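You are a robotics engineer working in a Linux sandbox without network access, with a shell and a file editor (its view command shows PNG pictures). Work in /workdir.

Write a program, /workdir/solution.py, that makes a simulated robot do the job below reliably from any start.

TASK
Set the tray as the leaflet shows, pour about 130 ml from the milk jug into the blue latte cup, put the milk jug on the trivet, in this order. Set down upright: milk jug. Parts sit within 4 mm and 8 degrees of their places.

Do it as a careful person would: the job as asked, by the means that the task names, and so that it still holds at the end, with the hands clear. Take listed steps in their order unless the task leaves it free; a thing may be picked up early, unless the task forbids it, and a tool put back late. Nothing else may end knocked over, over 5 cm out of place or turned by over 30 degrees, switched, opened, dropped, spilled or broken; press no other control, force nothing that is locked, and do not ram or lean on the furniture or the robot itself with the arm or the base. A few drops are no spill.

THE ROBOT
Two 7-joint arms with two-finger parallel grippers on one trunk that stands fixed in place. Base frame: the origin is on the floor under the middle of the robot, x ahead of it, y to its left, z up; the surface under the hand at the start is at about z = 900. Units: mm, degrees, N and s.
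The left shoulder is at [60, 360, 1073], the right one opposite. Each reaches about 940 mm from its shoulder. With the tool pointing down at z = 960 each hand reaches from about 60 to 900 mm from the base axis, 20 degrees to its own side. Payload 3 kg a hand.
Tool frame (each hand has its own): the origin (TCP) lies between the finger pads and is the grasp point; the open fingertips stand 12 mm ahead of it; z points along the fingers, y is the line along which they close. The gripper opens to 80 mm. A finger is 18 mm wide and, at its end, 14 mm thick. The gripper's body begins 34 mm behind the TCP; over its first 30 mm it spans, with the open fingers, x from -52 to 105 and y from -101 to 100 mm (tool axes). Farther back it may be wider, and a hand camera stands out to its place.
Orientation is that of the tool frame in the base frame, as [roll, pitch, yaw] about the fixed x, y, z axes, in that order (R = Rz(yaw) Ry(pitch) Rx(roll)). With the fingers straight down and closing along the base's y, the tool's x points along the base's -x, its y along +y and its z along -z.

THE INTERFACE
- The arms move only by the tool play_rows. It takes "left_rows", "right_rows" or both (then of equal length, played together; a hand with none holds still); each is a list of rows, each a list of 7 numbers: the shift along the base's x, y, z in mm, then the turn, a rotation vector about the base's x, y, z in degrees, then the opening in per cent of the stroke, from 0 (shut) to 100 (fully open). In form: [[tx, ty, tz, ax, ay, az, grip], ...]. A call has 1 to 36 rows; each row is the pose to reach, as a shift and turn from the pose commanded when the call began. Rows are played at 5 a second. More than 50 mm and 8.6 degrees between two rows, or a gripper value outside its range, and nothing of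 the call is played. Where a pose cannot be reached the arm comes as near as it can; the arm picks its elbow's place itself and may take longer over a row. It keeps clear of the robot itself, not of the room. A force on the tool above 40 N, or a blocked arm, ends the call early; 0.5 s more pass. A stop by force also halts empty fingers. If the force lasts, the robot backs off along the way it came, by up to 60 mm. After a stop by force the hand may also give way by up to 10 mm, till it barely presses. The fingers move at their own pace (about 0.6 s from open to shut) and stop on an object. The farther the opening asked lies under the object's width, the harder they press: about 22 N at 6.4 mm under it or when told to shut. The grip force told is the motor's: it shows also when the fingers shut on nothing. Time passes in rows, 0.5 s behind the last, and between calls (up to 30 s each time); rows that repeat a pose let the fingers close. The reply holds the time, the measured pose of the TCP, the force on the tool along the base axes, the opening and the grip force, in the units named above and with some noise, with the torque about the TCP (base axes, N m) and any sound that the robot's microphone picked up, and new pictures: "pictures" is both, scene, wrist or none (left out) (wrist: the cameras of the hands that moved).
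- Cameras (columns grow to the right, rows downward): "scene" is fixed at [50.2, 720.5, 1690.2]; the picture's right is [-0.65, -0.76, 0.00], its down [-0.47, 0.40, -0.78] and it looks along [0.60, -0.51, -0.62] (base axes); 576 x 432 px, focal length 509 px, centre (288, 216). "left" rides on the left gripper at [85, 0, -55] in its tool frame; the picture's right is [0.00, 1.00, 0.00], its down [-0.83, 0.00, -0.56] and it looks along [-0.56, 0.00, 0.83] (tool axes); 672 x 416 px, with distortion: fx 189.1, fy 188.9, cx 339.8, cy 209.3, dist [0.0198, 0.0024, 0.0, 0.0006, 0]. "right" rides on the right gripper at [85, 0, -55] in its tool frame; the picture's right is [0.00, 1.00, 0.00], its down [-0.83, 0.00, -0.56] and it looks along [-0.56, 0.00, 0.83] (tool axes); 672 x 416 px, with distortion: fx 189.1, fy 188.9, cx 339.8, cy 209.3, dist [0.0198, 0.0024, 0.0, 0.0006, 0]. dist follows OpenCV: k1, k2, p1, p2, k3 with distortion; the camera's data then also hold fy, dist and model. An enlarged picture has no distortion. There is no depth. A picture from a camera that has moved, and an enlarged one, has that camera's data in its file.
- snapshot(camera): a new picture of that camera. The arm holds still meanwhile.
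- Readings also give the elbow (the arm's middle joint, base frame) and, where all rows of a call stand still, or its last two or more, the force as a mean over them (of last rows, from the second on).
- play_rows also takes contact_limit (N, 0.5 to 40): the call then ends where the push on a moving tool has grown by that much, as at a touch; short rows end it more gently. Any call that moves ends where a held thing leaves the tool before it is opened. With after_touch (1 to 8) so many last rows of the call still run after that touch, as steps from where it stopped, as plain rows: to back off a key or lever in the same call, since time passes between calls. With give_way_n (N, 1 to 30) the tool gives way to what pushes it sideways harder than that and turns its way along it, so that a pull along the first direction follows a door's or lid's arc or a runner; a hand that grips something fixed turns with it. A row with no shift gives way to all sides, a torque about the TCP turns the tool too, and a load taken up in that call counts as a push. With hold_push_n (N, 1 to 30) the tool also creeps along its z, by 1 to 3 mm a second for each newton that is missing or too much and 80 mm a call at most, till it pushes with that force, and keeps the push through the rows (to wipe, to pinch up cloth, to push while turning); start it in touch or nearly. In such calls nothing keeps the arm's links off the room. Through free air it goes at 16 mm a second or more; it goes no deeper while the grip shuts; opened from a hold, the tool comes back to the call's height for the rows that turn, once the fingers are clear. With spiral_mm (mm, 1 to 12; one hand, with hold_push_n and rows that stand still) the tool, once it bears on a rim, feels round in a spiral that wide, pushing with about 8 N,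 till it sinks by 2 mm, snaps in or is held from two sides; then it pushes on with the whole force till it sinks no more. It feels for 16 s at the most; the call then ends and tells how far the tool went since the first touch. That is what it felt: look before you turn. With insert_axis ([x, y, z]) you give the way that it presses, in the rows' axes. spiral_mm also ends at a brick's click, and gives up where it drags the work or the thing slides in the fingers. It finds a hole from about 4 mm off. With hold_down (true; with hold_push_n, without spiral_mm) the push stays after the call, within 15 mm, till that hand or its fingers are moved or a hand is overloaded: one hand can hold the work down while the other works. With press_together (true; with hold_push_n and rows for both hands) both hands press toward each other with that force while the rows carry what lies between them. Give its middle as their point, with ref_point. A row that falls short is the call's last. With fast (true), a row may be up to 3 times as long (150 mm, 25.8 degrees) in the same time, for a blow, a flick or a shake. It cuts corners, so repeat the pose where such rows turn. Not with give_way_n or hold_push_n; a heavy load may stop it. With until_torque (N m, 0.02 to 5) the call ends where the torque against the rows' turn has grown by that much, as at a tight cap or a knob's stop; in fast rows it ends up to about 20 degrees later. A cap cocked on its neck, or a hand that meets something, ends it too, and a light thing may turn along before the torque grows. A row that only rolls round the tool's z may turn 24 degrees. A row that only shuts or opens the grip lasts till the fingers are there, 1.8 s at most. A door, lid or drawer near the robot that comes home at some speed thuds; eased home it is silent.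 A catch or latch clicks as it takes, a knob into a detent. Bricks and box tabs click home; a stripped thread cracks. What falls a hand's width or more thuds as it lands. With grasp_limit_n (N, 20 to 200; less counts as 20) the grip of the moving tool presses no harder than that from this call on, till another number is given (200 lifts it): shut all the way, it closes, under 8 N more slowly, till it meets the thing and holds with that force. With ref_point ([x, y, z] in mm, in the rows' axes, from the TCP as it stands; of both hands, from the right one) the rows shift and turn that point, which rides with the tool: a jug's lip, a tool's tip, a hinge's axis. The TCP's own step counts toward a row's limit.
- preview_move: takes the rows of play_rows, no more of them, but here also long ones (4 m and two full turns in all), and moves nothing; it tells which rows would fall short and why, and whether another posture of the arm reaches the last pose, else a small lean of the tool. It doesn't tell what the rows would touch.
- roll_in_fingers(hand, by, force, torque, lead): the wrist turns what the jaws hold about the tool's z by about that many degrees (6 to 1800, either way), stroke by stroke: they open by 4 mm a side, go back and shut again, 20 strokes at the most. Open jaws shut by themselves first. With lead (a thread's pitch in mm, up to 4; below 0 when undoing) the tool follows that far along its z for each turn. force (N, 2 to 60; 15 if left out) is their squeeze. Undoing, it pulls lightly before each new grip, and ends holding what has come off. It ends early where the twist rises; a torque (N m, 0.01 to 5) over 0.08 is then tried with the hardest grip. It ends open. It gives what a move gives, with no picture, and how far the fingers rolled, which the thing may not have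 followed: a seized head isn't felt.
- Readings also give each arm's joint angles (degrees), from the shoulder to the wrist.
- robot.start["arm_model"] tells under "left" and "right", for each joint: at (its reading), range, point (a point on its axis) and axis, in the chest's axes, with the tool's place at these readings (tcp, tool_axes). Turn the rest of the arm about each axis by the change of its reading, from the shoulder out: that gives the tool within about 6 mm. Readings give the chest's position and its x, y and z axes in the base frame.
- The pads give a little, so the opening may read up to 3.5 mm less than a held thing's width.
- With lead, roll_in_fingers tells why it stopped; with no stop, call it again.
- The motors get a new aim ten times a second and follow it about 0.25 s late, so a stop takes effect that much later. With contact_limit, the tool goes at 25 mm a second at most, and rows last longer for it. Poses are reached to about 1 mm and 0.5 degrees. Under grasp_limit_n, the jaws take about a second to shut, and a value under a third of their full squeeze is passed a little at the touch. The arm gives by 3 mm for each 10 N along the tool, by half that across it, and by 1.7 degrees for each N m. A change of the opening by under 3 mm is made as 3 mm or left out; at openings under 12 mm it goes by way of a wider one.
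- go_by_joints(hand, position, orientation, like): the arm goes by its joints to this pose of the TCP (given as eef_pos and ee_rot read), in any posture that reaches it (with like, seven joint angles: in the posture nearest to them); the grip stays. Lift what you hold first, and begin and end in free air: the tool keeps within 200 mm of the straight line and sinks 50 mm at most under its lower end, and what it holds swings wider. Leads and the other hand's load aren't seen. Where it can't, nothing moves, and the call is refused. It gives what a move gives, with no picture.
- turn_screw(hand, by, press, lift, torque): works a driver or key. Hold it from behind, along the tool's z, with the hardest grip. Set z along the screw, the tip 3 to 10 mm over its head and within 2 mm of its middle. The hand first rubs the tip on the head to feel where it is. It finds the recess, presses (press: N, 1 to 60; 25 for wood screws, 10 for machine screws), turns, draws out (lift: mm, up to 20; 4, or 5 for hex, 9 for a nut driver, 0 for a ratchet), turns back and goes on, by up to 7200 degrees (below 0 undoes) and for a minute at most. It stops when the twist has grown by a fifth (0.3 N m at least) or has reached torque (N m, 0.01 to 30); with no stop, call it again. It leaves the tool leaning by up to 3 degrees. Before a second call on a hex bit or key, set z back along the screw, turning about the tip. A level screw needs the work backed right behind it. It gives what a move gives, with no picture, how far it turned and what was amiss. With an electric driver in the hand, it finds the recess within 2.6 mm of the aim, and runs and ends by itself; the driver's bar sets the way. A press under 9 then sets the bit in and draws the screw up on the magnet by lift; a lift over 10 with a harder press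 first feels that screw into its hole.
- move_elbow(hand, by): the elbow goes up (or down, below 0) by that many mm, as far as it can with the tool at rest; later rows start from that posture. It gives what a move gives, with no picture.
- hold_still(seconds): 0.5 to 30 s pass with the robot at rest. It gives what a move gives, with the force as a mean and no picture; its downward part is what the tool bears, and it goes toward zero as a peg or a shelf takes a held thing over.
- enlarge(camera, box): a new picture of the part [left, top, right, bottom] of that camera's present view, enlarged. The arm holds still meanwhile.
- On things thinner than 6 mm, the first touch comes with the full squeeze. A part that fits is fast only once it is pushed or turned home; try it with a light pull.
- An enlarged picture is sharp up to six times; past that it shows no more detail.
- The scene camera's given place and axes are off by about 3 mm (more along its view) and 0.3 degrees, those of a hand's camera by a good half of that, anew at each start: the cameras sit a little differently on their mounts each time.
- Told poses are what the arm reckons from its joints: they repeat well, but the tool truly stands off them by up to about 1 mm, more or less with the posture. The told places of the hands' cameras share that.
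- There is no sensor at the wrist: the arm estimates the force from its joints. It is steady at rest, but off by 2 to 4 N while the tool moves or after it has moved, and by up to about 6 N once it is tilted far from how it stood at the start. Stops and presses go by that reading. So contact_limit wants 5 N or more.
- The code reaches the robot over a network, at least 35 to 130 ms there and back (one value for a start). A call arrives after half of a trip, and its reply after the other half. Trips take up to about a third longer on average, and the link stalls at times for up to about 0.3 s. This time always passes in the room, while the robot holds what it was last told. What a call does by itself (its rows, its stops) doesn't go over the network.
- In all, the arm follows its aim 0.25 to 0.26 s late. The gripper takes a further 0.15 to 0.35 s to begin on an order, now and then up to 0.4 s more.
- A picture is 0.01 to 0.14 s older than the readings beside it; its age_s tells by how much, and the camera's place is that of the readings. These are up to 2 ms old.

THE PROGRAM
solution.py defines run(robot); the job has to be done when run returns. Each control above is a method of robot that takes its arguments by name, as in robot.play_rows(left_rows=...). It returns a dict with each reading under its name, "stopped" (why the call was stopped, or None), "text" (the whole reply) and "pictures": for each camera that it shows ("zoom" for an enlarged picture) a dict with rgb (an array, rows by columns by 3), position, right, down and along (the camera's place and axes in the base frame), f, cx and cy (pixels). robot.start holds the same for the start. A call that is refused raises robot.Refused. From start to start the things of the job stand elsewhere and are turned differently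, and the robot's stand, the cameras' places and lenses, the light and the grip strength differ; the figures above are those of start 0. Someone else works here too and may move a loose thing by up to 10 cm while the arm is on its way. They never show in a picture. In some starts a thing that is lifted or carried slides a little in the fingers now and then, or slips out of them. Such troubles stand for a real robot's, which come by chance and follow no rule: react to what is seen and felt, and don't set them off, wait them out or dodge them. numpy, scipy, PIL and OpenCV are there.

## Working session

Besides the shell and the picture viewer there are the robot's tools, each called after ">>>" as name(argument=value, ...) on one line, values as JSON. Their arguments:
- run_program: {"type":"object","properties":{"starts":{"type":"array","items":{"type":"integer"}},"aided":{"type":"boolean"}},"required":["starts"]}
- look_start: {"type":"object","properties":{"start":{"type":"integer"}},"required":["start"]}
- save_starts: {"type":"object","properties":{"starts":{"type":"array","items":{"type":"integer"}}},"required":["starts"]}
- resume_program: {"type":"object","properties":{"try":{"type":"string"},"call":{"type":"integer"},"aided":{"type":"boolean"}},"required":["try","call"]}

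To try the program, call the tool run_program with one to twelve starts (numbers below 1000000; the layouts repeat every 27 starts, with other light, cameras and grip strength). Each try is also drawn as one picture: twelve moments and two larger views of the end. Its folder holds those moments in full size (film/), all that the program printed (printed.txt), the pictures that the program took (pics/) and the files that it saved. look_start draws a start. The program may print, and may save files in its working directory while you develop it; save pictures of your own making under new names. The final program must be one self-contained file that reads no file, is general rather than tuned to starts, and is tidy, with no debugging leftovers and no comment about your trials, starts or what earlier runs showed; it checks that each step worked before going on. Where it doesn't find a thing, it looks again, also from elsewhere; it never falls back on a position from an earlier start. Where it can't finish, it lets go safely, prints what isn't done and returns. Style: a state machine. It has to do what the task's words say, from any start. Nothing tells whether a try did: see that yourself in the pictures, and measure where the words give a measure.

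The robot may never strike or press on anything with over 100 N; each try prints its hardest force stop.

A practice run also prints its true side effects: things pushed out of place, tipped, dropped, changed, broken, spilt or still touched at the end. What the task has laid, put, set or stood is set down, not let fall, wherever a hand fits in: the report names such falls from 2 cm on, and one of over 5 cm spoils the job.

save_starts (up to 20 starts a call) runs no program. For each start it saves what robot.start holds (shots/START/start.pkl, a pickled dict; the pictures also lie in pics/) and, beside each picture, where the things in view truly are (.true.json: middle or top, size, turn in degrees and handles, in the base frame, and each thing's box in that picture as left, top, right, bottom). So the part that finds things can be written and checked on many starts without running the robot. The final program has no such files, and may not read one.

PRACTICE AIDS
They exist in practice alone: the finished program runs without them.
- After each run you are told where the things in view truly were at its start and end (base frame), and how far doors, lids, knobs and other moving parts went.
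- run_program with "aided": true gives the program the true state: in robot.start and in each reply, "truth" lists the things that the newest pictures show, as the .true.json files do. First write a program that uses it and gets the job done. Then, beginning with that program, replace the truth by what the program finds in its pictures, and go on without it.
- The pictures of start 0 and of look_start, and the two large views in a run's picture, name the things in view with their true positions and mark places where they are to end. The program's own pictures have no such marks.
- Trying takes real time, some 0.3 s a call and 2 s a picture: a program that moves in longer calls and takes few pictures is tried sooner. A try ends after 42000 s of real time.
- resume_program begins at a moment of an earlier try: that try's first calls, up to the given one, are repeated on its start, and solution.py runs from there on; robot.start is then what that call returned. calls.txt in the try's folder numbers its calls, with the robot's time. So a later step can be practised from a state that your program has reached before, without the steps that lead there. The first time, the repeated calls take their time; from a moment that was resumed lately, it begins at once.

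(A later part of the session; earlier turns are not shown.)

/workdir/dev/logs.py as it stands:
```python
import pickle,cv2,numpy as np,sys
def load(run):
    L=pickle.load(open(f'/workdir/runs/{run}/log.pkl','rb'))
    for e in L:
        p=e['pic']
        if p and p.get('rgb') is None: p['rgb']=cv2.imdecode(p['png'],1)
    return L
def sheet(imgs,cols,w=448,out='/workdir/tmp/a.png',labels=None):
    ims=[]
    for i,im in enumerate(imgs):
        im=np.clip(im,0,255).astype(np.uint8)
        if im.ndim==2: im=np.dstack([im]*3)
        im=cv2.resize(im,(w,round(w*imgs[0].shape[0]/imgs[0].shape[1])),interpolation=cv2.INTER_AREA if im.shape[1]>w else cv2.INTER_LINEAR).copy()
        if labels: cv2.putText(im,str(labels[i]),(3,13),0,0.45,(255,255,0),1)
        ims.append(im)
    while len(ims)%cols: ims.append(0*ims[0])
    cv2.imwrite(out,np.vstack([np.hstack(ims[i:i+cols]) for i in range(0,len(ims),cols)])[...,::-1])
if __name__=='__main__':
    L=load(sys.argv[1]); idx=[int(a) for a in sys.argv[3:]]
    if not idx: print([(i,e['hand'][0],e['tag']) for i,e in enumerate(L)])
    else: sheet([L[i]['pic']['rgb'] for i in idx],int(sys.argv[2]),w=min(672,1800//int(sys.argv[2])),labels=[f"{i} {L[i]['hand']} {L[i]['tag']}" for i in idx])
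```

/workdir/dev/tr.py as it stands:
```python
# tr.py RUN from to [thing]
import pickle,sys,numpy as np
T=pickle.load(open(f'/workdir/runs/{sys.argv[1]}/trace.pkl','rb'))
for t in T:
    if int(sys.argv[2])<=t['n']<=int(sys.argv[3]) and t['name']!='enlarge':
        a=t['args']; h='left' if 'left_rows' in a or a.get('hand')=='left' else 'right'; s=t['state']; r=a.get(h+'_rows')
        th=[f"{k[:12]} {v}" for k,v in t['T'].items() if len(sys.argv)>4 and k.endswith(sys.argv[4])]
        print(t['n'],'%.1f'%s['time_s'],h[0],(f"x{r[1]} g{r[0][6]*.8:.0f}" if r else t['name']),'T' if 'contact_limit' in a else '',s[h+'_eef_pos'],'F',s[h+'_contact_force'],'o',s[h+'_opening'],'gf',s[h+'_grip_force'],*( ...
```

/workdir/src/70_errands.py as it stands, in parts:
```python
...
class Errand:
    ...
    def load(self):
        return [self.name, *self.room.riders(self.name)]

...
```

>>> run_program(starts=[5,18,3,13], aided=true)

```text
start 5: the program ran to its end; ended at 595 s after 424 calls; force stops 0; side effects: none; picture: runs/018_start5/film.png
truly, at the start (base frame, mm): serving board middle [600.0, 262.0, 908.0], turned -90.0 degrees; latte saucer middle [696.0, -21.0, 920.0], turned 124.0 degrees; blue latte cup middle [776.0, 334.0, 932.0], turned 110.0 degrees; biscuit dish middle [740.0, -196.0, 921.0], turned 175.0 degrees; sugar dish middle [584.0, -263.0, 915.0], turned 31.0 degrees; almond biscuit middle [645.0, -186.0, 920.0], turned 52.0 degrees; sugar lump middle [522.0, 8.0, 918.0], turned 94.0 degrees; latte spoon middle [556.0, -58.0, 923.0], turned -90.0 degrees; milk jug middle [765.0, 186.0, 955.0], turned -118.0 degrees; trivet middle [908.0, 8.0, 904.0], turned -73.0 degrees; crockery board middle [639.0, -98.0, 909.0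], turned -90.0 degrees
truly, at the end (base frame, mm): serving board middle [602.0, 262.0, 908.0], turned -90.0 degrees; latte saucer middle [602.0, 339.0, 921.0], turned 171.0 degrees; blue latte cup middle [601.0, 357.0, 951.0], turned 92.0 degrees; biscuit dish middle [636.0, 215.0, 922.0], turned -25.0 degrees; sugar dish middle [636.0, 140.0, 920.0], turned 112.0 degrees; almond biscuit middle [636.0, 214.0, 929.0], turned 127.0 degrees; sugar lump middle [635.0, 140.0, 927.0], turned 91.0 degrees; latte spoon middle [549.0, 182.0, 915.0], turned -91.0 degrees; milk jug middle [898.0, 15.0, 963.0], turned 150.0 degrees; trivet middle [908.0, 8.0, 904.0], turned -73.0 degrees; crockery board middle [639.0, -98.0, 909.0], turned -90.0 degrees
truly, parts that move: power button slides from 0 (shut) to 2 (open) mm: -0 at the start, -0 to -0 on the way, -0 at the end; grind button slides from 0 (shut) to 2 (open) mm: -0 at the start, -0 to -0 on the way, -0 at the end; dose dial turns from 0 (shut) to 60 (open) degrees: 60 at the start, 60 to 60 on the way, 60 at the end; program button slides from 0 (shut) to 2 (open) mm: -0 at the start, -0 to -0 on the way, -0 at the end; one-cup button slides from 0 (shut) to 2 (open) mm: -0 at the start, -0 to -0 on the way, -0 at the end; two-cup button slides from 0 (shut) to 2 (open) mm: -0 at the start, -0 to -0 on the way, -0 at the end; steam wand turns from 0 (shut) to 45 (open) degrees: -0 at the start, -0 to -0 on the way, -0 at the end; steam dial turns from 0 (shut) to 60 (open) degrees: 0 at the start, 0 to 0 on the way, 0 at the end
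latte saucer: the latte saucer doesn't sit right
Done, with 132 ml of milk.

start 18: the program ran to its end; ended at 683 s after 506 calls; force stops 0; side effects: milk jug tipped; spilled 30 ml or g; milk jug is still touched; something was spilt; picture: runs/018_start18/film.png
truly, at the start (base frame, mm): serving board middle [539.0, 232.0, 908.0], turned -88.0 degrees; latte saucer middle [633.0, -65.0, 920.0], turned 4.0 degrees; blue latte cup middle [726.0, 284.0, 932.0], turned 110.0 degrees; biscuit dish middle [647.0, -210.0, 921.0], turned -91.0 degrees; sugar dish middle [458.0, -225.0, 919.0], turned 7.0 degrees; almond biscuit middle [655.0, -288.0, 920.0], turned 51.0 degrees; sugar lump middle [607.0, -323.0, 908.0], turned 15.0 degrees; latte spoon middle [495.0, -109.0, 923.0], turned -91.0 degrees; milk jug middle [714.0, 125.0, 955.0], turned -112.0 degrees; trivet middle [857.0, -71.0, 904.0], turned 69.0 degrees; one-cup button middle [849.0, 205.0, 1180.0], slid to -0.0 (shut 0.0, open 2.0); program button middle [849.0, 236.0, 1180.0], slid to -0.0 (shut 0.0, open 2.0); dose dial middle [843.0, 281.0, 1176.0], turned to 60.0 degrees (shut 0.0, open 60.0); two-cup button middle [849.0, 174.0, 1180.0], slid to -0.0 (shut 0.0, open 2.0); power button middle [852.0, 324.0, 1192.0], slid to -0.0 (shut 0.0, open 2.0); grind button middle [846.0, 324.0, 1168.0], slid to -0.0 (shut 0.0, open 2.0)
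truly, at the end (base frame, mm): serving board middle [540.0, 232.0, 908.0], turned -88.0 degrees; latte saucer middle [537.0, 309.0, 921.0], turned 50.0 degrees; blue latte cup middle [536.0, 327.0, 951.0], turned 92.0 degrees; biscuit dish middle [575.0, 185.0, 922.0], turned -37.0 degrees; sugar dish middle [578.0, 111.0, 920.0], turned 74.0 degrees; almond biscuit middle [575.0, 185.0, 929.0], turned 132.0 degrees; sugar lump middle [576.0, 112.0, 927.0], turned 2.0 degrees; latte spoon middle [491.0, 152.0, 915.0], turned -88.0 degrees; milk jug middle [471.0, -122.0, 1277.0], turned -3.0 degrees; trivet middle [801.0, -133.0, 906.0], turned 94.0 degrees; one-cup button middle [849.0, 205.0, 1180.0], slid to -0.0 (shut 0.0, open 2.0); program button middle [849.0, 236.0, 1180.0], slid to -0.0 (shut 0.0, open 2.0); dose dial middle [843.0, 281.0, 1176.0], turned to 60.0 degrees (shut 0.0, open 60.0); two-cup button middle [849.0, 174.0, 1180.0], slid to -0.0 (shut 0.0, open 2.0); power button middle [852.0, 324.0, 1192.0], slid to -0.0 (shut 0.0, open 2.0); grind button middle [846.0, 324.0, 1168.0], slid to -0.0 (shut 0.0, open 2.0)
truly, parts that move: one-cup button slides from 0 (shut) to 2 (open) mm: -0 at the start, -0 to -0 on the way, -0 at the end; program button slides from 0 (shut) to 2 (open) mm: -0 at the start, -0 to -0 on the way, -0 at the end; dose dial turns from 0 (shut) to 60 (open) degrees: 60 at the start, 60 to 60 on the way, 60 at the end; two-cup button slides from 0 (shut) to 2 (open) mm: -0 at the start, -0 to -0 on the way, -0 at the end; power button slides from 0 (shut) to 2 (open) mm: -0 at the start, -0 to -0 on the way, -0 at the end; grind button slides from 0 (shut) to 2 (open) mm: -0 at the start, -0 to -0 on the way, -0 at the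 end; steam wand turns from 0 (shut) to 45 (open) degrees: -0 at the start, -0 to -0 on the way, -0 at the end; top coffee cabinet drawer slides from 0 (shut) to 475 (open) mm: 0 at the start, 0 to 0 on the way, 0 at the end
biscuit dish: the biscuit dish doesn't sit right
milk jug: the milk jug doesn't sit right
milk jug: the milk jug is not where it was
milk jug: the trivet is not where it was
milk jug: can't find the trivet
milk jug: can't find the trivet
milk jug: can't find the trivet
Not done: the milk jug is not in its place

start 3: the program ran to its end; ended at 686 s after 532 calls; force stops 0; side effects: milk jug tipped; spilled 136 ml or g; milk jug was dropped, not set down; something was spilt; picture: runs/018_start3/film.png
truly, at the start (base frame, mm): serving board middle [485.0, 225.0, 908.0], turned -92.0 degrees; latte saucer middle [560.0, -66.0, 920.0], turned -90.0 degrees; blue latte cup middle [666.0, 290.0, 932.0], turned 104.0 degrees; biscuit dish middle [596.0, -301.0, 918.0], turned -113.0 degrees; sugar dish middle [652.0, -205.0, 915.0], turned -84.0 degrees; almond biscuit middle [466.0, -304.0, 915.0], turned -118.0 degrees; sugar lump middle [461.0, -206.0, 918.0], turned 119.0 degrees; latte spoon middle [440.0, -97.0, 923.0], turned -90.0 degrees; milk jug middle [666.0, 127.0, 955.0], turned -113.0 degrees; trivet middle [747.0, -74.0, 904.0], turned -46.0 degrees; dose dial middle [793.0, 281.0, 1176.0], turned to 60.0 degrees (shut 0.0, open 60.0); power button middle [802.0, 324.0, 1192.0], slid to -0.0 (shut 0.0, open 2.0); program button middle [799.0, 236.0, 1180.0], slid to -0.0 (shut 0.0, open 2.0); grind button middle [796.0, 324.0, 1168.0], slid to -0.0 (shut 0.0, open 2.0); one-cup button middle [799.0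, 205.0, 1180.0], slid to -0.0 (shut 0.0, open 2.0); two-cup button middle [799.0, 174.0, 1180.0], slid to -0.0 (shut 0.0, open 2.0)
truly, at the end (base frame, mm): serving board middle [485.0, 225.0, 908.0], turned -92.0 degrees; latte saucer middle [488.0, 303.0, 921.0], turned -44.0 degrees; blue latte cup middle [490.0, 320.0, 951.0], turned 88.0 degrees; biscuit dish middle [519.0, 177.0, 922.0], turned -7.0 degrees; sugar dish middle [516.0, 103.0, 920.0], turned -11.0 degrees; almond biscuit middle [518.0, 177.0, 929.0], turned -72.0 degrees; sugar lump middle [516.0, 105.0, 927.0], turned 179.0 degrees; latte spoon middle [431.0, 148.0, 915.0], turned -92.0 degrees; milk jug middle [528.0, -168.0, 948.0], turned -105.0 degrees; trivet middle [720.0, -108.0, 906.0], turned -65.0 degrees; dose dial middle [793.0, 281.0, 1176.0], turned to 60.0 degrees (shut 0.0, open 60.0); power button middle [802.0, 324.0, 1192.0], slid to -0.0 (shut 0.0, open 2.0); grind button middle [796.0, 324.0, 1168.0], slid to -0.0 (shut 0.0, open 2.0); program button middle [799.0, 236.0, 1180.0], slid to -0.0 (shut 0.0, open 2.0); one-cup button middle [799.0, 205.0, 1180.0], slid to -0.0 (shut 0.0, open 2.0); two-cup button middle [799.0, 174.0, 1180.0], slid to -0.0 (shut 0.0, open 2.0)
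truly, parts that move: dose dial turns from 0 (shut) to 60 (open) degrees: 60 at the start, 60 to 60 on the way, 60 at the end; power button slides from 0 (shut) to 2 (open) mm: -0 at the start, -0 to -0 on the way, -0 at the end; program button slides from 0 (shut) to 2 (open) mm: -0 at the start, -0 to -0 on the way, -0 at the end; grind button slides from 0 (shut) to 2 (open) mm: -0 at the start, -0 to -0 on the way, -0 at the end; one-cup button slides from 0 (shut) to 2 (open) mm: -0 at the start, -0 to -0 on the way, -0 at the end; two-cup button slides from 0 (shut) to 2 (open) mm: -0 at the start, -0 to -0 on the way, -0 at the end; steam wand turns from 0 (shut) to 45 (open) degrees: -0 at the start, -0 to -0 on the way, -0 at the end; steam dial turns from 0 (shut) to 60 (open) degrees: 0 at the start, 0 to 0 on the way, 0 at the end
biscuit dish: the biscuit dish doesn't sit right
milk jug: can't find the trivet
milk jug: the trivet is not where it was
milk jug: can't find the trivet
milk jug: can't find the trivet
milk jug: can't find the trivet
milk jug: can't find the trivet
Not done: the milk jug is not in its place

start 13: the program ran to its end; ended at 612 s after 484 calls; force stops 0; side effects: milk jug tipped; spilled 155 ml or g; milk jug was dropped, not set down; something was spilt; picture: runs/018_start13/film.png
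truly, at the start (base frame, mm): serving board middle [545.0, 198.0, 908.0], turned -88.0 degrees; latte saucer middle [713.0, -155.0, 917.0], turned -100.0 degrees; blue latte cup middle [726.0, 284.0, 932.0], turned 110.0 degrees; biscuit dish middle [689.0, -309.0, 918.0], turned -127.0 degrees; sugar dish middle [576.0, -231.0, 919.0], turned 12.0 degrees; almond biscuit middle [584.0, -294.0, 920.0], turned -172.0 degrees; sugar lump middle [544.0, -103.0, 918.0], turned -116.0 degrees; latte spoon middle [498.0, -105.0, 923.0], turned -90.0 degrees; milk jug middle [715.0, 136.0, 955.0], turned -118.0 degrees; trivet middle [845.0, -76.0, 904.0], turned -176.0 degrees; dose dial middle [843.0, 281.0, 1176.0], turned to 60.0 degrees (shut 0.0, open 60.0); program button middle [849.0, 236.0, 1180.0], slid to -0.0 (shut 0.0, open 2.0); power button middle [852.0, 324.0, 1192.0], slid to -0.0 (shut 0.0, open 2.0); grind button middle [846.0, 324.0, 1168.0], slid to -0.0 (shut 0.0, open 2.0); one-cup button middle [849.0, 205.0, 1180.0], slid to -0.0 (shut 0.0, open 2.0); two-cup button middle [849.0, 174.0, 1180.0], slid to -0.0 (shut 0.0, open 2.0)
truly, at the end (base frame, mm): serving board middle [545.0, 198.0, 908.0], turned -88.0 degrees; latte saucer middle [543.0, 276.0, 921.0], turned -61.0 degrees; blue latte cup middle [542.0, 292.0, 951.0], turned 93.0 degrees; biscuit dish middle [581.0, 152.0, 922.0], turned -50.0 degrees; sugar dish middle [584.0, 78.0, 920.0], turned 22.0 degrees; almond biscuit middle [581.0, 151.0, 929.0], turned -76.0 degrees; sugar lump middle [582.0, 77.0, 927.0], turned -88.0 degrees; latte spoon middle [495.0, 114.0, 915.0], turned -89.0 degrees; milk jug middle [143.0, -564.0, 38.0], turned -43.0 degrees; trivet middle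 [832.0, -101.0, 906.0], turned 180.0 degrees; dose dial middle [843.0, 281.0, 1176.0], turned to 60.0 degrees (shut 0.0, open 60.0); program button middle [849.0, 236.0, 1180.0], slid to -0.0 (shut 0.0, open 2.0); power button middle [852.0, 324.0, 1192.0], slid to -0.0 (shut 0.0, open 2.0); grind button middle [846.0, 324.0, 1168.0], slid to -0.0 (shut 0.0, open 2.0); one-cup button middle [849.0, 205.0, 1180.0], slid to -0.0 (shut 0.0, open 2.0); two-cup button middle [849.0, 174.0, 1180.0], slid to -0.0 (shut 0.0, open 2.0)
truly, parts that move: dose dial turns from 0 (shut) to 60 (open) degrees: 60 at the start, 60 to 60 on the way, 60 at the end; program button slides from 0 (shut) to 2 (open) mm: -0 at the start, -0 to -0 on the way, -0 at the end; power button slides from 0 (shut) to 2 (open) mm: -0 at the start, -0 to -0 on the way, -0 at the end; grind button slides from 0 (shut) to 2 (open) mm: -0 at the start, -0 to -0 on the way, -0 at the end; one-cup button slides from 0 (shut) to 2 (open) mm: -0 at the start, -0 to -0 on the way, -0 at the end; two-cup button slides from 0 (shut) to 2 (open) mm: -0 at the start, -0 to -0 on the way, -0 at the end; steam wand turns from 0 (shut) to 45 (open) degrees: -0 at the start, -0 to -0 on the way, -0 at the end; steam dial turns from 0 (shut) to 60 (open) degrees: 0 at the start, 0 to 0 on the way, 0 at the end
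sugar lump: the sugar lump doesn't sit right
milk jug: the trivet is not where it was
milk jug: can't find the trivet
milk jug: can't find the trivet
milk jug: can't find the trivet
milk jug: can't find the trivet
milk jug: can't find the trivet
Not done: the milk jug is not in its place
```

```bash
cd /workdir; for r in 18 3 13; do echo == $r; grep -n "trivet" runs/018_start$r/dev.txt | head -1 | cut -c1-150; awk '/WEIGH/{c++} c>=2' runs/018_start$r/dev.txt | grep -v WEIGH | cut -c1-160 | head -28; done
```

```text
== 18
13: 50   63.3   #41 spot trivet True 0.66* | 0.65* err [-1.9  0.1 -1.2] tilt 0.4/0 cpu 0.7
376  505.4   #167 track jug r True 0.49/0.18/0.54/0.22 moved 1.6 err [ 3.7 -1.8  2.2] tilt 0.7/3 yaw -1.2 held o=2.9
376  505.4 carry jug right o 2.9 q [ 18  25  39 117 116  55  28]
378  516.6 set_down jug right o 2.9 q [ -1  39  21  93 114  52  35]
379  516.6   #168 track trivet r None  moved 0.0 err [-1.9  0.1 -1.2] tilt 0.4/0 
382  521.5   #170 track trivet lr True 0.50/0.10/0.51/0.10 moved 2.5 err [-2.7  2.4 -1.2] tilt 0.3/0 
384  521.5   #172 track jug lr True 0.60/0.28/0.60/0.28 moved 4.5 err [ 1.5 -1.2  0.6] tilt 1.9/2 yaw -0.4 held o=2.9
386  527.0   stopped: stopped in row 2 (right hand): the force on the tool changed by as much as was asked; the commanded pose now lies on the row's line, as fa
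388  530.0   TRUTH MOVED trivet [858.0, -71.0, 904.0] [851.0, -82.0, 904.0] yaw 70.0 81.0 tilt 0
388  530.0 check jug right o 15.8 q [ -3  36  19 101 116  56  30]
390  530.0   #174 track trivet lr True 0.11/-0.08/0.42/0.05 moved 13.1 err [-2.4  3.7 -1.1] tilt 0.3/0 
392  530.0   #176 track jug lr True 0.44/0.15/0.55/0.26 moved 6.9 err [ 2.1 -0.7  0.9] tilt 0.3/0 yaw 0.0 
392  530.0   placed jug False [6.4 2.  0.  0.3] TRUE [-1.7 -6.3  0. ] yaw 0.0 tilt 0
392  530.0 SETBACK the milk jug doesn't sit right
392  530.0 recover jug right o 15.8 q [ -3  36  19 101 116  56  30]
392  530.0 search jug right o 15.8 q [ -3  36  19 101 116  56  30]
392  530.0 approach jug left o 20.2 q [ 19  20  12  67 -12  80 -89]
393  539.0   TRUTH MOVED jug [835.0, -83.0, 963.0] [828.0, -94.0, 963.0] yaw 164.0 163.0 tilt 0
393  539.0   TRUTH MOVED trivet [850.0, -87.0, 904.0] [844.0, -95.0, 904.0] yaw 82.0 80.0 tilt 0
395  542.1   TRUTH MOVED jug [828.0, -95.0, 963.0] [826.0, -99.0, 963.0] yaw 164.0 164.0 tilt 0
396  542.1   #177 track jug l False 0.17/-0.11/0.29/0.01 moved 0.0 err [11.1 15.3  0.9] tilt 0.3/0 yaw 0.0 
396  542.1 SETBACK the milk jug is not where it was
396  542.1 recover jug left o 40.3 q [  18   26   16   86  -24   42 -123]
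396  542.1 search jug left o 40.3 q [  18   26   16   86  -24   42 -123]
397  545.5   TRUTH MOVED jug [826.0, -99.0, 963.0] [825.0, -102.0, 963.0] yaw 164.0 164.0 tilt 0
402  549.2   #181 spot jug True 0.65* 0.28! 0.20! 0.15! | 0.60* err [ 1.9 -1.2 -0.9] tilt 0.5/0 yaw -0.1 cpu 4.3
402  549.2 approach jug right o 15.8 q [ 10  27   7  52  -3 102 -74]
406  562.0   #182 track jug r True 0.65/0.37/0.67/0.39 moved 1.7 err [ 2.8 -1.1  0.5] tilt 0.3/0 yaw 0.3 
407  565.0   TRUTH MOVED jug [824.0, -103.0, 963.0] [823.0, -106.0, 963.0] yaw 164.0 164.0 tilt 0
== 3
13: 54   66.7   #45 spot trivet True 0.70* | 0.66* err [-1.4  0.8 -1.2] tilt 0.2/0 cpu 0.7
371  500.0   #167 track jug r True 0.51/0.18/0.52/0.18 moved 1.5 err [1.2 0.3 1.8] tilt 0.5/1 yaw 1.2 held o=2.9
371  500.0 carry jug right o 2.9 q [ 26  17  34 124 124  55  25]
373  510.3 set_down jug right o 2.9 q [  6  22  15 118 132  54  22]
374  510.3   #168 track trivet r None  moved 0.0 err [-1.4  0.8 -1.2] tilt 0.2/0 
377  514.2   #170 track trivet lr True 0.61/0.14/0.57/0.12 moved 0.6 err [-0.8  0.5 -1.3] tilt 0.2/0 
379  514.2   #172 track jug lr True 0.65/0.31/0.65/0.31 moved 0.8 err [ 1.2 -0.2  1. ] tilt 0.2/0 yaw 0.5 held o=2.9
382  520.7   stopped: stopped in row 2 (right hand): the force on the tool changed by as much as was asked; the commanded pose now lies on the row's line, as fa
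383  522.3   TRUTH MOVED trivet [749.0, -75.0, 905.0] [754.0, -82.0, 905.0] yaw -46.0 -44.0 tilt 2
384  523.7   TRUTH MOVED trivet [754.0, -82.0, 905.0] [769.0, -102.0, 906.0] yaw -44.0 -33.0 tilt 2
384  523.7 check jug right o 15.7 q [  3  19  14 125 129  60  22]
386  523.7   #174 track trivet lr False 0.17/-0.06/0.31/0.01 moved 0.0 err [-22.8  28.5  -3.3] tilt 0.2/2 
390  531.6   #176 track trivet lr False 0.17/-0.06/0.23/-0.03 moved 0.0 err [-22.8  28.5  -3.3] tilt 0.2/2 
394  535.5   #178 spot trivet False 0.09! 0.06! 0.01! |  cpu 0.8
398  542.0   #180 spot trivet False 0.22* 0.09! 0.00! 0.00! |  cpu 1.1
408  549.2   #188 spot trivet False 0.20! 0.14* 0.07! 0.00! |  cpu 4.1
408  549.2 SETBACK can't find the trivet
408  549.2 recover jug right o 15.7 q [ -2 -19  12 124  32  59 -34]
408  549.2 search jug right o 15.7 q [ -2 -19  12 124  32  59 -34]
408  549.2 approach jug left o 20.2 q [ 10 -11  16 117  25  50 -15]
412  560.0   #189 track jug l True 0.33/0.05/0.56/0.27 moved 11.1 err [-1.8  2.   2.3] tilt 0.5/2 yaw -1.1 
414  562.5   #190 track jug l True 0.44/0.11/0.50/0.17 moved 1.1 err [-1.7  1.8  2.3] tilt 1.3/2 yaw -0.5 
414  562.5 take jug left o 40.0 q [ 23  41  16  63 -10  77   6]
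418  570.1 carry jug left o 17.9 q [25 39 13 70 -8 72 24]
419  572.0   TRUTH MOVED trivet [769.0, -102.0, 906.0] [777.0, -93.0, 906.0] yaw -33.0 -18.0 tilt 2
419  572.0 set_down jug left o 17.9 q [28 41 11 67 -7 73 40]
421  574.6 check jug left o 27.8 q [28 41 11 62 -7 78 40]
422  574.6   #191 track jug l True 0.50/0.15/0.61/0.22 moved 3.9 err [0.4 0.6 0.9] tilt 1.1/2 yaw 0.1 
422  574.6 approach jug right o 15.7 q [-10 -49   1 131   0  98  -9]
== 13
13: 50   68.4   #41 spot trivet False 0.00* |  cpu 0.3
381  501.6   #174 track jug r True 0.54/0.20/0.53/0.20 moved 2.5 err [ 3.   1.3 -0.6] tilt 1.0/0 yaw 0.4 held o=2.8
381  501.6 carry jug right o 2.8 q [ 28  18  28 123 126  54  24]
383  512.5 set_down jug right o 2.8 q [  9  35   8  97 119  54  36]
384  512.5   #175 track trivet r None  moved 0.0 err [15.1 23.6 -4. ] tilt 0.5/3 
387  517.5   #177 track trivet lr False 0.10/-0.08/0.10/-0.03 moved 0.0 err [15.1 23.6 -4. ] tilt 0.5/3 
387  517.5 SETBACK the trivet is not where it was
387  517.5 recover jug right o 2.8 q [  9  35   8  97 119  54  36]
389  517.5   #179 track jug lr True 0.63/0.30/0.63/0.29 moved 0.6 err [ 2.5 -1.6  0.6] tilt 0.4/1 yaw 0.4 held o=2.8
389  517.5 search jug right o 2.8 q [  9  35   8  97 119  54  36]
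392  521.4   #181 spot trivet False 0.01! 0.00! 0.00! |  cpu 0.5
395  524.0   #183 spot trivet False 0.02! 0.00! 0.00! 0.00! |  cpu 0.7
404  528.7   #191 spot trivet False 0.10! 0.04! 0.00! |  cpu 1.2
404  528.7 SETBACK can't find the trivet
404  528.7 recover jug right o 2.8 q [  9  35   8  97 119  54  36]
406  528.7   #193 track jug lr True 0.62/0.29/0.62/0.29 moved 1.4 err [ 1.6 -1.5  0.7] tilt 0.2/1 yaw 0.5 held o=2.8
406  528.7 search jug right o 2.8 q [  9  35   8  97 119  54  36]
409  535.3   #195 spot trivet False 0.02! 0.00! 0.00! |  cpu 0.5
412  537.7   #197 spot trivet False 0.03* 0.00! 0.00! 0.00! |  cpu 0.7
421  542.3   #205 spot trivet False 0.14! 0.02! 0.00! |  cpu 1.2
421  542.3 SETBACK can't find the trivet
421  542.3 recover jug right o 2.8 q [  9  35   8  97 119  54  36]
423  542.3   #207 track jug lr True 0.62/0.29/0.62/0.29 moved 0.2 err [ 1.6 -1.5  0.9] tilt 0.2/1 yaw 0.5 held o=2.8
423  542.3 search jug right o 2.8 q [  9  35   8  97 119  54  36]
426  548.9   #209 spot trivet False 0.02! 0.00! 0.00! |  cpu 0.6
429  551.4   #211 spot trivet False 0.02! 0.00! |  cpu 0.4
438  555.9   #219 spot trivet False 0.13! 0.04! 0.00! |  cpu 1.4
438  555.9 SETBACK can't find the trivet
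438  555.9 recover jug right o 2.8 q [  9  35   8  97 119  54  36]
```

View /workdir/runs/018_start3/film.png

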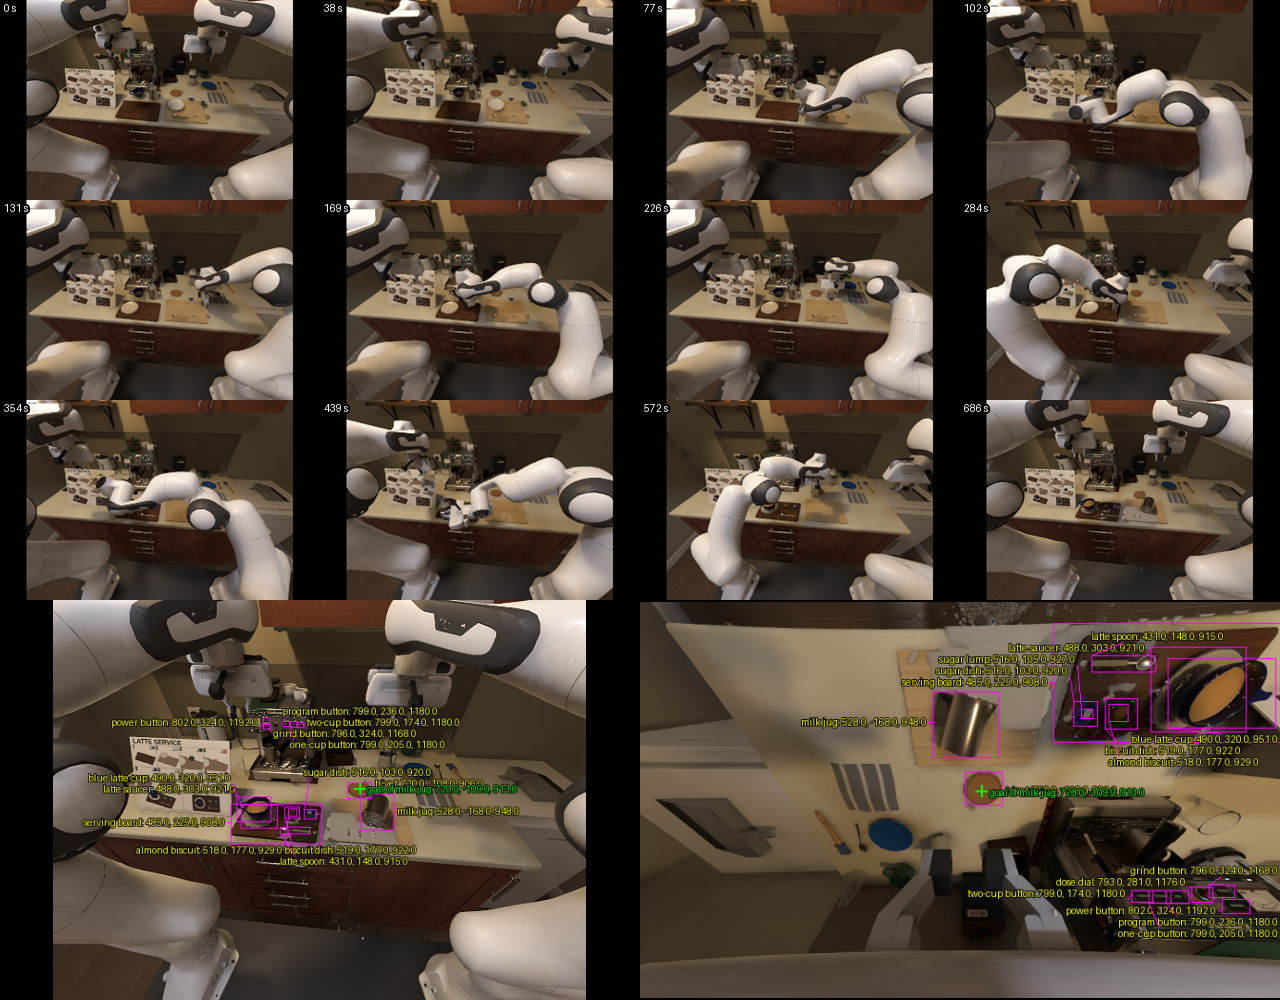

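```bash
cd /workdir; export OMP_NUM_THREADS=1 OPENBLAS_NUM_THREADS=1; grep -n "trivet" runs/018_start13/dev.txt | head -8 | cut -c1-150; python3 - <<'P'
import pickle
for r in (13,3,18,5):
    T=pickle.load(open(f'/workdir/runs/018_start{r}/trace.pkl','rb')); last=None; print('==',r); k=0
    for t in T:
        v=t['T'].get('trivet')
        if v!=last and k<12: k+=1; print(t['n'],round(t['state']['time_s']),t['name'],v,t['T'].get('milk jug'),'R',t['state']['right_eef_pos'],t['state']['right_contact_force']); last=v
P
```

```text
13: 50   68.4   #41 spot trivet False 0.00* |  cpu 0.3
14: 62   76.3   #51 spot trivet True 0.63* 0.00! | 0.62* err [ 2.1 -1.4 -2. ] tilt 0.5/0 cpu 1.9
20: 76  100.2   TRUTH MOVED trivet [845.0, -76.0, 904.0] [832.0, -101.0, 906.0] yaw -176.0 180.0 tilt 3
197:384  512.5   #175 track trivet r None  moved 0.0 err [15.1 23.6 -4. ] tilt 0.5/3 
198:387  517.5   #177 track trivet lr False 0.10/-0.08/0.10/-0.03 moved 0.0 err [15.1 23.6 -4. ] tilt 0.5/3 
199:387  517.5 SETBACK the trivet is not where it was
203:392  521.4   #181 spot trivet False 0.01! 0.00! 0.00! |  cpu 0.5
204:395  524.0   #183 spot trivet False 0.02! 0.00! 0.00! 0.00! |  cpu 0.7
== 13
1 2 play_rows ([845.0, -76.0, 904.0], -176.0, 0) ([715.0, 136.0, 955.0], -118.0, 0) R [534.7, -118.9, 1297.9] [-0.5, 0.1, 0.4]
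76 100 play_rows ([832.0, -101.0, 906.0], 180.0, 3) ([715.0, 136.0, 955.0], -118.0, 0) R [676.9, -129.8, 995.9] [-1.2, -1.5, -0.7]
== 3
1 1 play_rows ([747.0, -74.0, 904.0], -46.0, 0) ([666.0, 127.0, 955.0], -113.0, 0) R [527.3, -162.4, 1315.4] [1.0, -0.5, 1.0]
382 521 play_rows ([749.0, -75.0, 905.0], -46.0, 1) ([739.0, -69.0, 964.0], 148.0, 0) R [678.4, -42.4, 996.6] [0.5, -2.8, -0.3]
383 522 play_rows ([754.0, -82.0, 905.0], -44.0, 2) ([741.0, -72.0, 965.0], 150.0, 4) R [677.7, -42.3, 995.8] [1.5, -2.1, 0.1]
384 524 play_rows ([769.0, -102.0, 906.0], -33.0, 2) ([732.0, -65.0, 963.0], 166.0, 2) R [654.0, -80.8, 997.6] [1.6, -0.7, 1.0]
419 572 play_rows ([777.0, -93.0, 906.0], -18.0, 2) ([731.0, -66.0, 963.0], -178.0, 2) R [330.0, -399.8, 1269.9] [-0.3, 0.0, 2.2]
425 585 play_rows ([777.0, -92.0, 906.0], -18.0, 2) ([732.0, -66.0, 963.0], -178.0, 2) R [597.3, -179.4, 1055.0] [0.6, -2.2, 0.2]
437 599 play_rows ([776.0, -92.0, 905.0], -18.0, 1) ([733.0, -66.0, 964.0], -178.0, 1) R [668.5, -78.3, 997.3] [1.3, -2.3, 2.5]
438 601 play_rows ([768.0, -90.0, 906.0], -24.0, 2) ([729.0, -63.0, 978.0], -176.0, 4) R [667.0, -76.6, 1015.0] [0.1, -2.7, -3.2]
526 672 play_rows ([771.0, -90.0, 905.0], -22.0, 2) ([729.0, -63.0, 966.0], -176.0, 3) R [666.6, -76.9, 1002.7] [0.5, -1.8, -1.1]
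527 674 play_rows ([772.0, -90.0, 906.0], -22.0, 2) ([728.0, -63.0, 965.0], -175.0, 2) R [667.0, -76.6, 1001.6] [0.0, -1.2, 0.0]
528 676 play_rows ([756.0, -93.0, 906.0], -35.0, 2) ([724.0, -88.0, 966.0], -150.0, 3) R [670.1, -121.8, 1003.8] [0.7, -0.2, -1.7]
529 680 play_rows ([720.0, -108.0, 906.0], -65.0, 2) ([528.0, -168.0, 948.0], -105.0, 92) R [329.1, -399.9, 1270.1] [0.3, 0.9, 1.2]
== 18
1 1 play_rows ([857.0, -71.0, 904.0], 69.0, 0) ([714.0, 125.0, 955.0], -112.0, 0) R [471.8, -114.6, 1340.0] [-0.1, -1.1, 1.4]
386 527 play_rows ([858.0, -70.0, 904.0], 69.0, 0) ([846.0, -63.0, 963.0], 151.0, 0) R [783.7, -40.8, 997.5] [1.9, -1.3, 2.8]
387 529 play_rows ([858.0, -71.0, 904.0], 70.0, 0) ([846.0, -63.0, 963.0], 152.0, 0) R [783.6, -40.9, 997.4] [1.3, 0.4, 1.6]
388 530 play_rows ([851.0, -82.0, 904.0], 81.0, 0) ([837.0, -78.0, 963.0], 164.0, 0) R [762.2, -81.1, 997.1] [3.3, -0.3, 2.5]
389 530 enlarge ([851.0, -83.0, 905.0], 81.0, 1) ([837.0, -78.0, 964.0], 164.0, 1) R [762.2, -81.1, 997.1] [3.3, -0.3, 2.5]
390 530 enlarge ([851.0, -84.0, 904.0], 81.0, 0) ([837.0, -79.0, 963.0], 164.0, 0) R [762.2, -81.1, 997.1] [3.3, -0.3, 2.5]
391 530 enlarge ([850.0, -86.0, 904.0], 82.0, 0) ([836.0, -82.0, 963.0], 164.0, 0) R [762.2, -81.1, 997.1] [3.3, -0.3, 2.5]
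392 530 enlarge ([850.0, -87.0, 904.0], 82.0, 0) ([835.0, -83.0, 963.0], 164.0, 0) R [762.2, -81.1, 997.1] [3.3, -0.3, 2.5]
393 539 play_rows ([844.0, -95.0, 904.0], 80.0, 0) ([828.0, -94.0, 963.0], 163.0, 0) R [330.0, -399.6, 1270.7] [-0.3, -1.7, 1.3]
394 540 go_by_joints ([844.0, -96.0, 904.0], 81.0, 0) ([828.0, -95.0, 963.0], 164.0, 0) R [329.9, -399.7, 1270.9] [0.3, -0.7, 2.2]
395 542 play_rows ([843.0, -98.0, 904.0], 81.0, 0) ([826.0, -99.0, 963.0], 164.0, 0) R [329.8, -399.8, 1270.9] [1.6, -1.9, 0.4]
397 546 play_rows ([842.0, -100.0, 904.0], 81.0, 0) ([825.0, -102.0, 963.0], 164.0, 0) R [330.0, -399.8, 1270.8] [-0.4, -0.9, 2.3]
== 5
1 1 play_rows ([908.0, 8.0, 904.0], -73.0, 0) ([765.0, 186.0, 955.0], -118.0, 0) R [578.9, -168.5, 1293.1] [-0.5, 0.1, -0.6]
```

```bash
cd /workdir; export OMP_NUM_THREADS=1 OPENBLAS_NUM_THREADS=1; python3 dev/tr.py 018_start13 72 77 trivet | cut -c1-170; python3 - <<'P'
import sys; sys.path.insert(0,'/workdir/dev')
from logs import *
ims=[];lab=[]
for r,idx in (('13',(50,51,176,177)),('3',(44,169,173,175)),('18',(40,169,173,179))):
    L=load('018_start'+r)
    for i in idx: ims.append(255*(L[i]['pic']['rgb']/255)**0.7); lab.append(f"s{r} {i} {L[i]['hand']} {L[i]['tag']}")
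sheet(ims,4,w=460,labels=lab)
P
```

```text
72 91.7 r x1 g20  [655.9, -118.1, 965.8] F [-0.9, 0.5, 2.0] o 19.7 gf 0.0 trivet ([845.0, -76.0, 904.0], -176.0, 0) 
73 92.4 r x1 g20  [656.7, -117.5, 966.8] F [-0.2, 0.3, -0.1] o 19.7 gf 0.1 trivet ([845.0, -76.0, 904.0], -176.0, 0) 
74 93.8 r x2 g20 T [659.5, -123.0, 946.9] F [-1.5, 0.1, 2.3] o 19.7 gf 0.1 trivet ([845.0, -76.0, 904.0], -176.0, 0) 
75 95.6 r x5 g0  [660.2, -121.8, 949.8] F [0.5, 1.7, 4.4] o 6.3 gf 38.1 trivet ([845.0, -76.0, 904.0], -176.0, 0) 
76 100.2 r x20 g0  [676.9, -129.8, 995.9] F [-1.2, -1.5, -0.7] o 0.7 gf 38.9 trivet ([832.0, -101.0, 906.0], 180.0, 3) 
```

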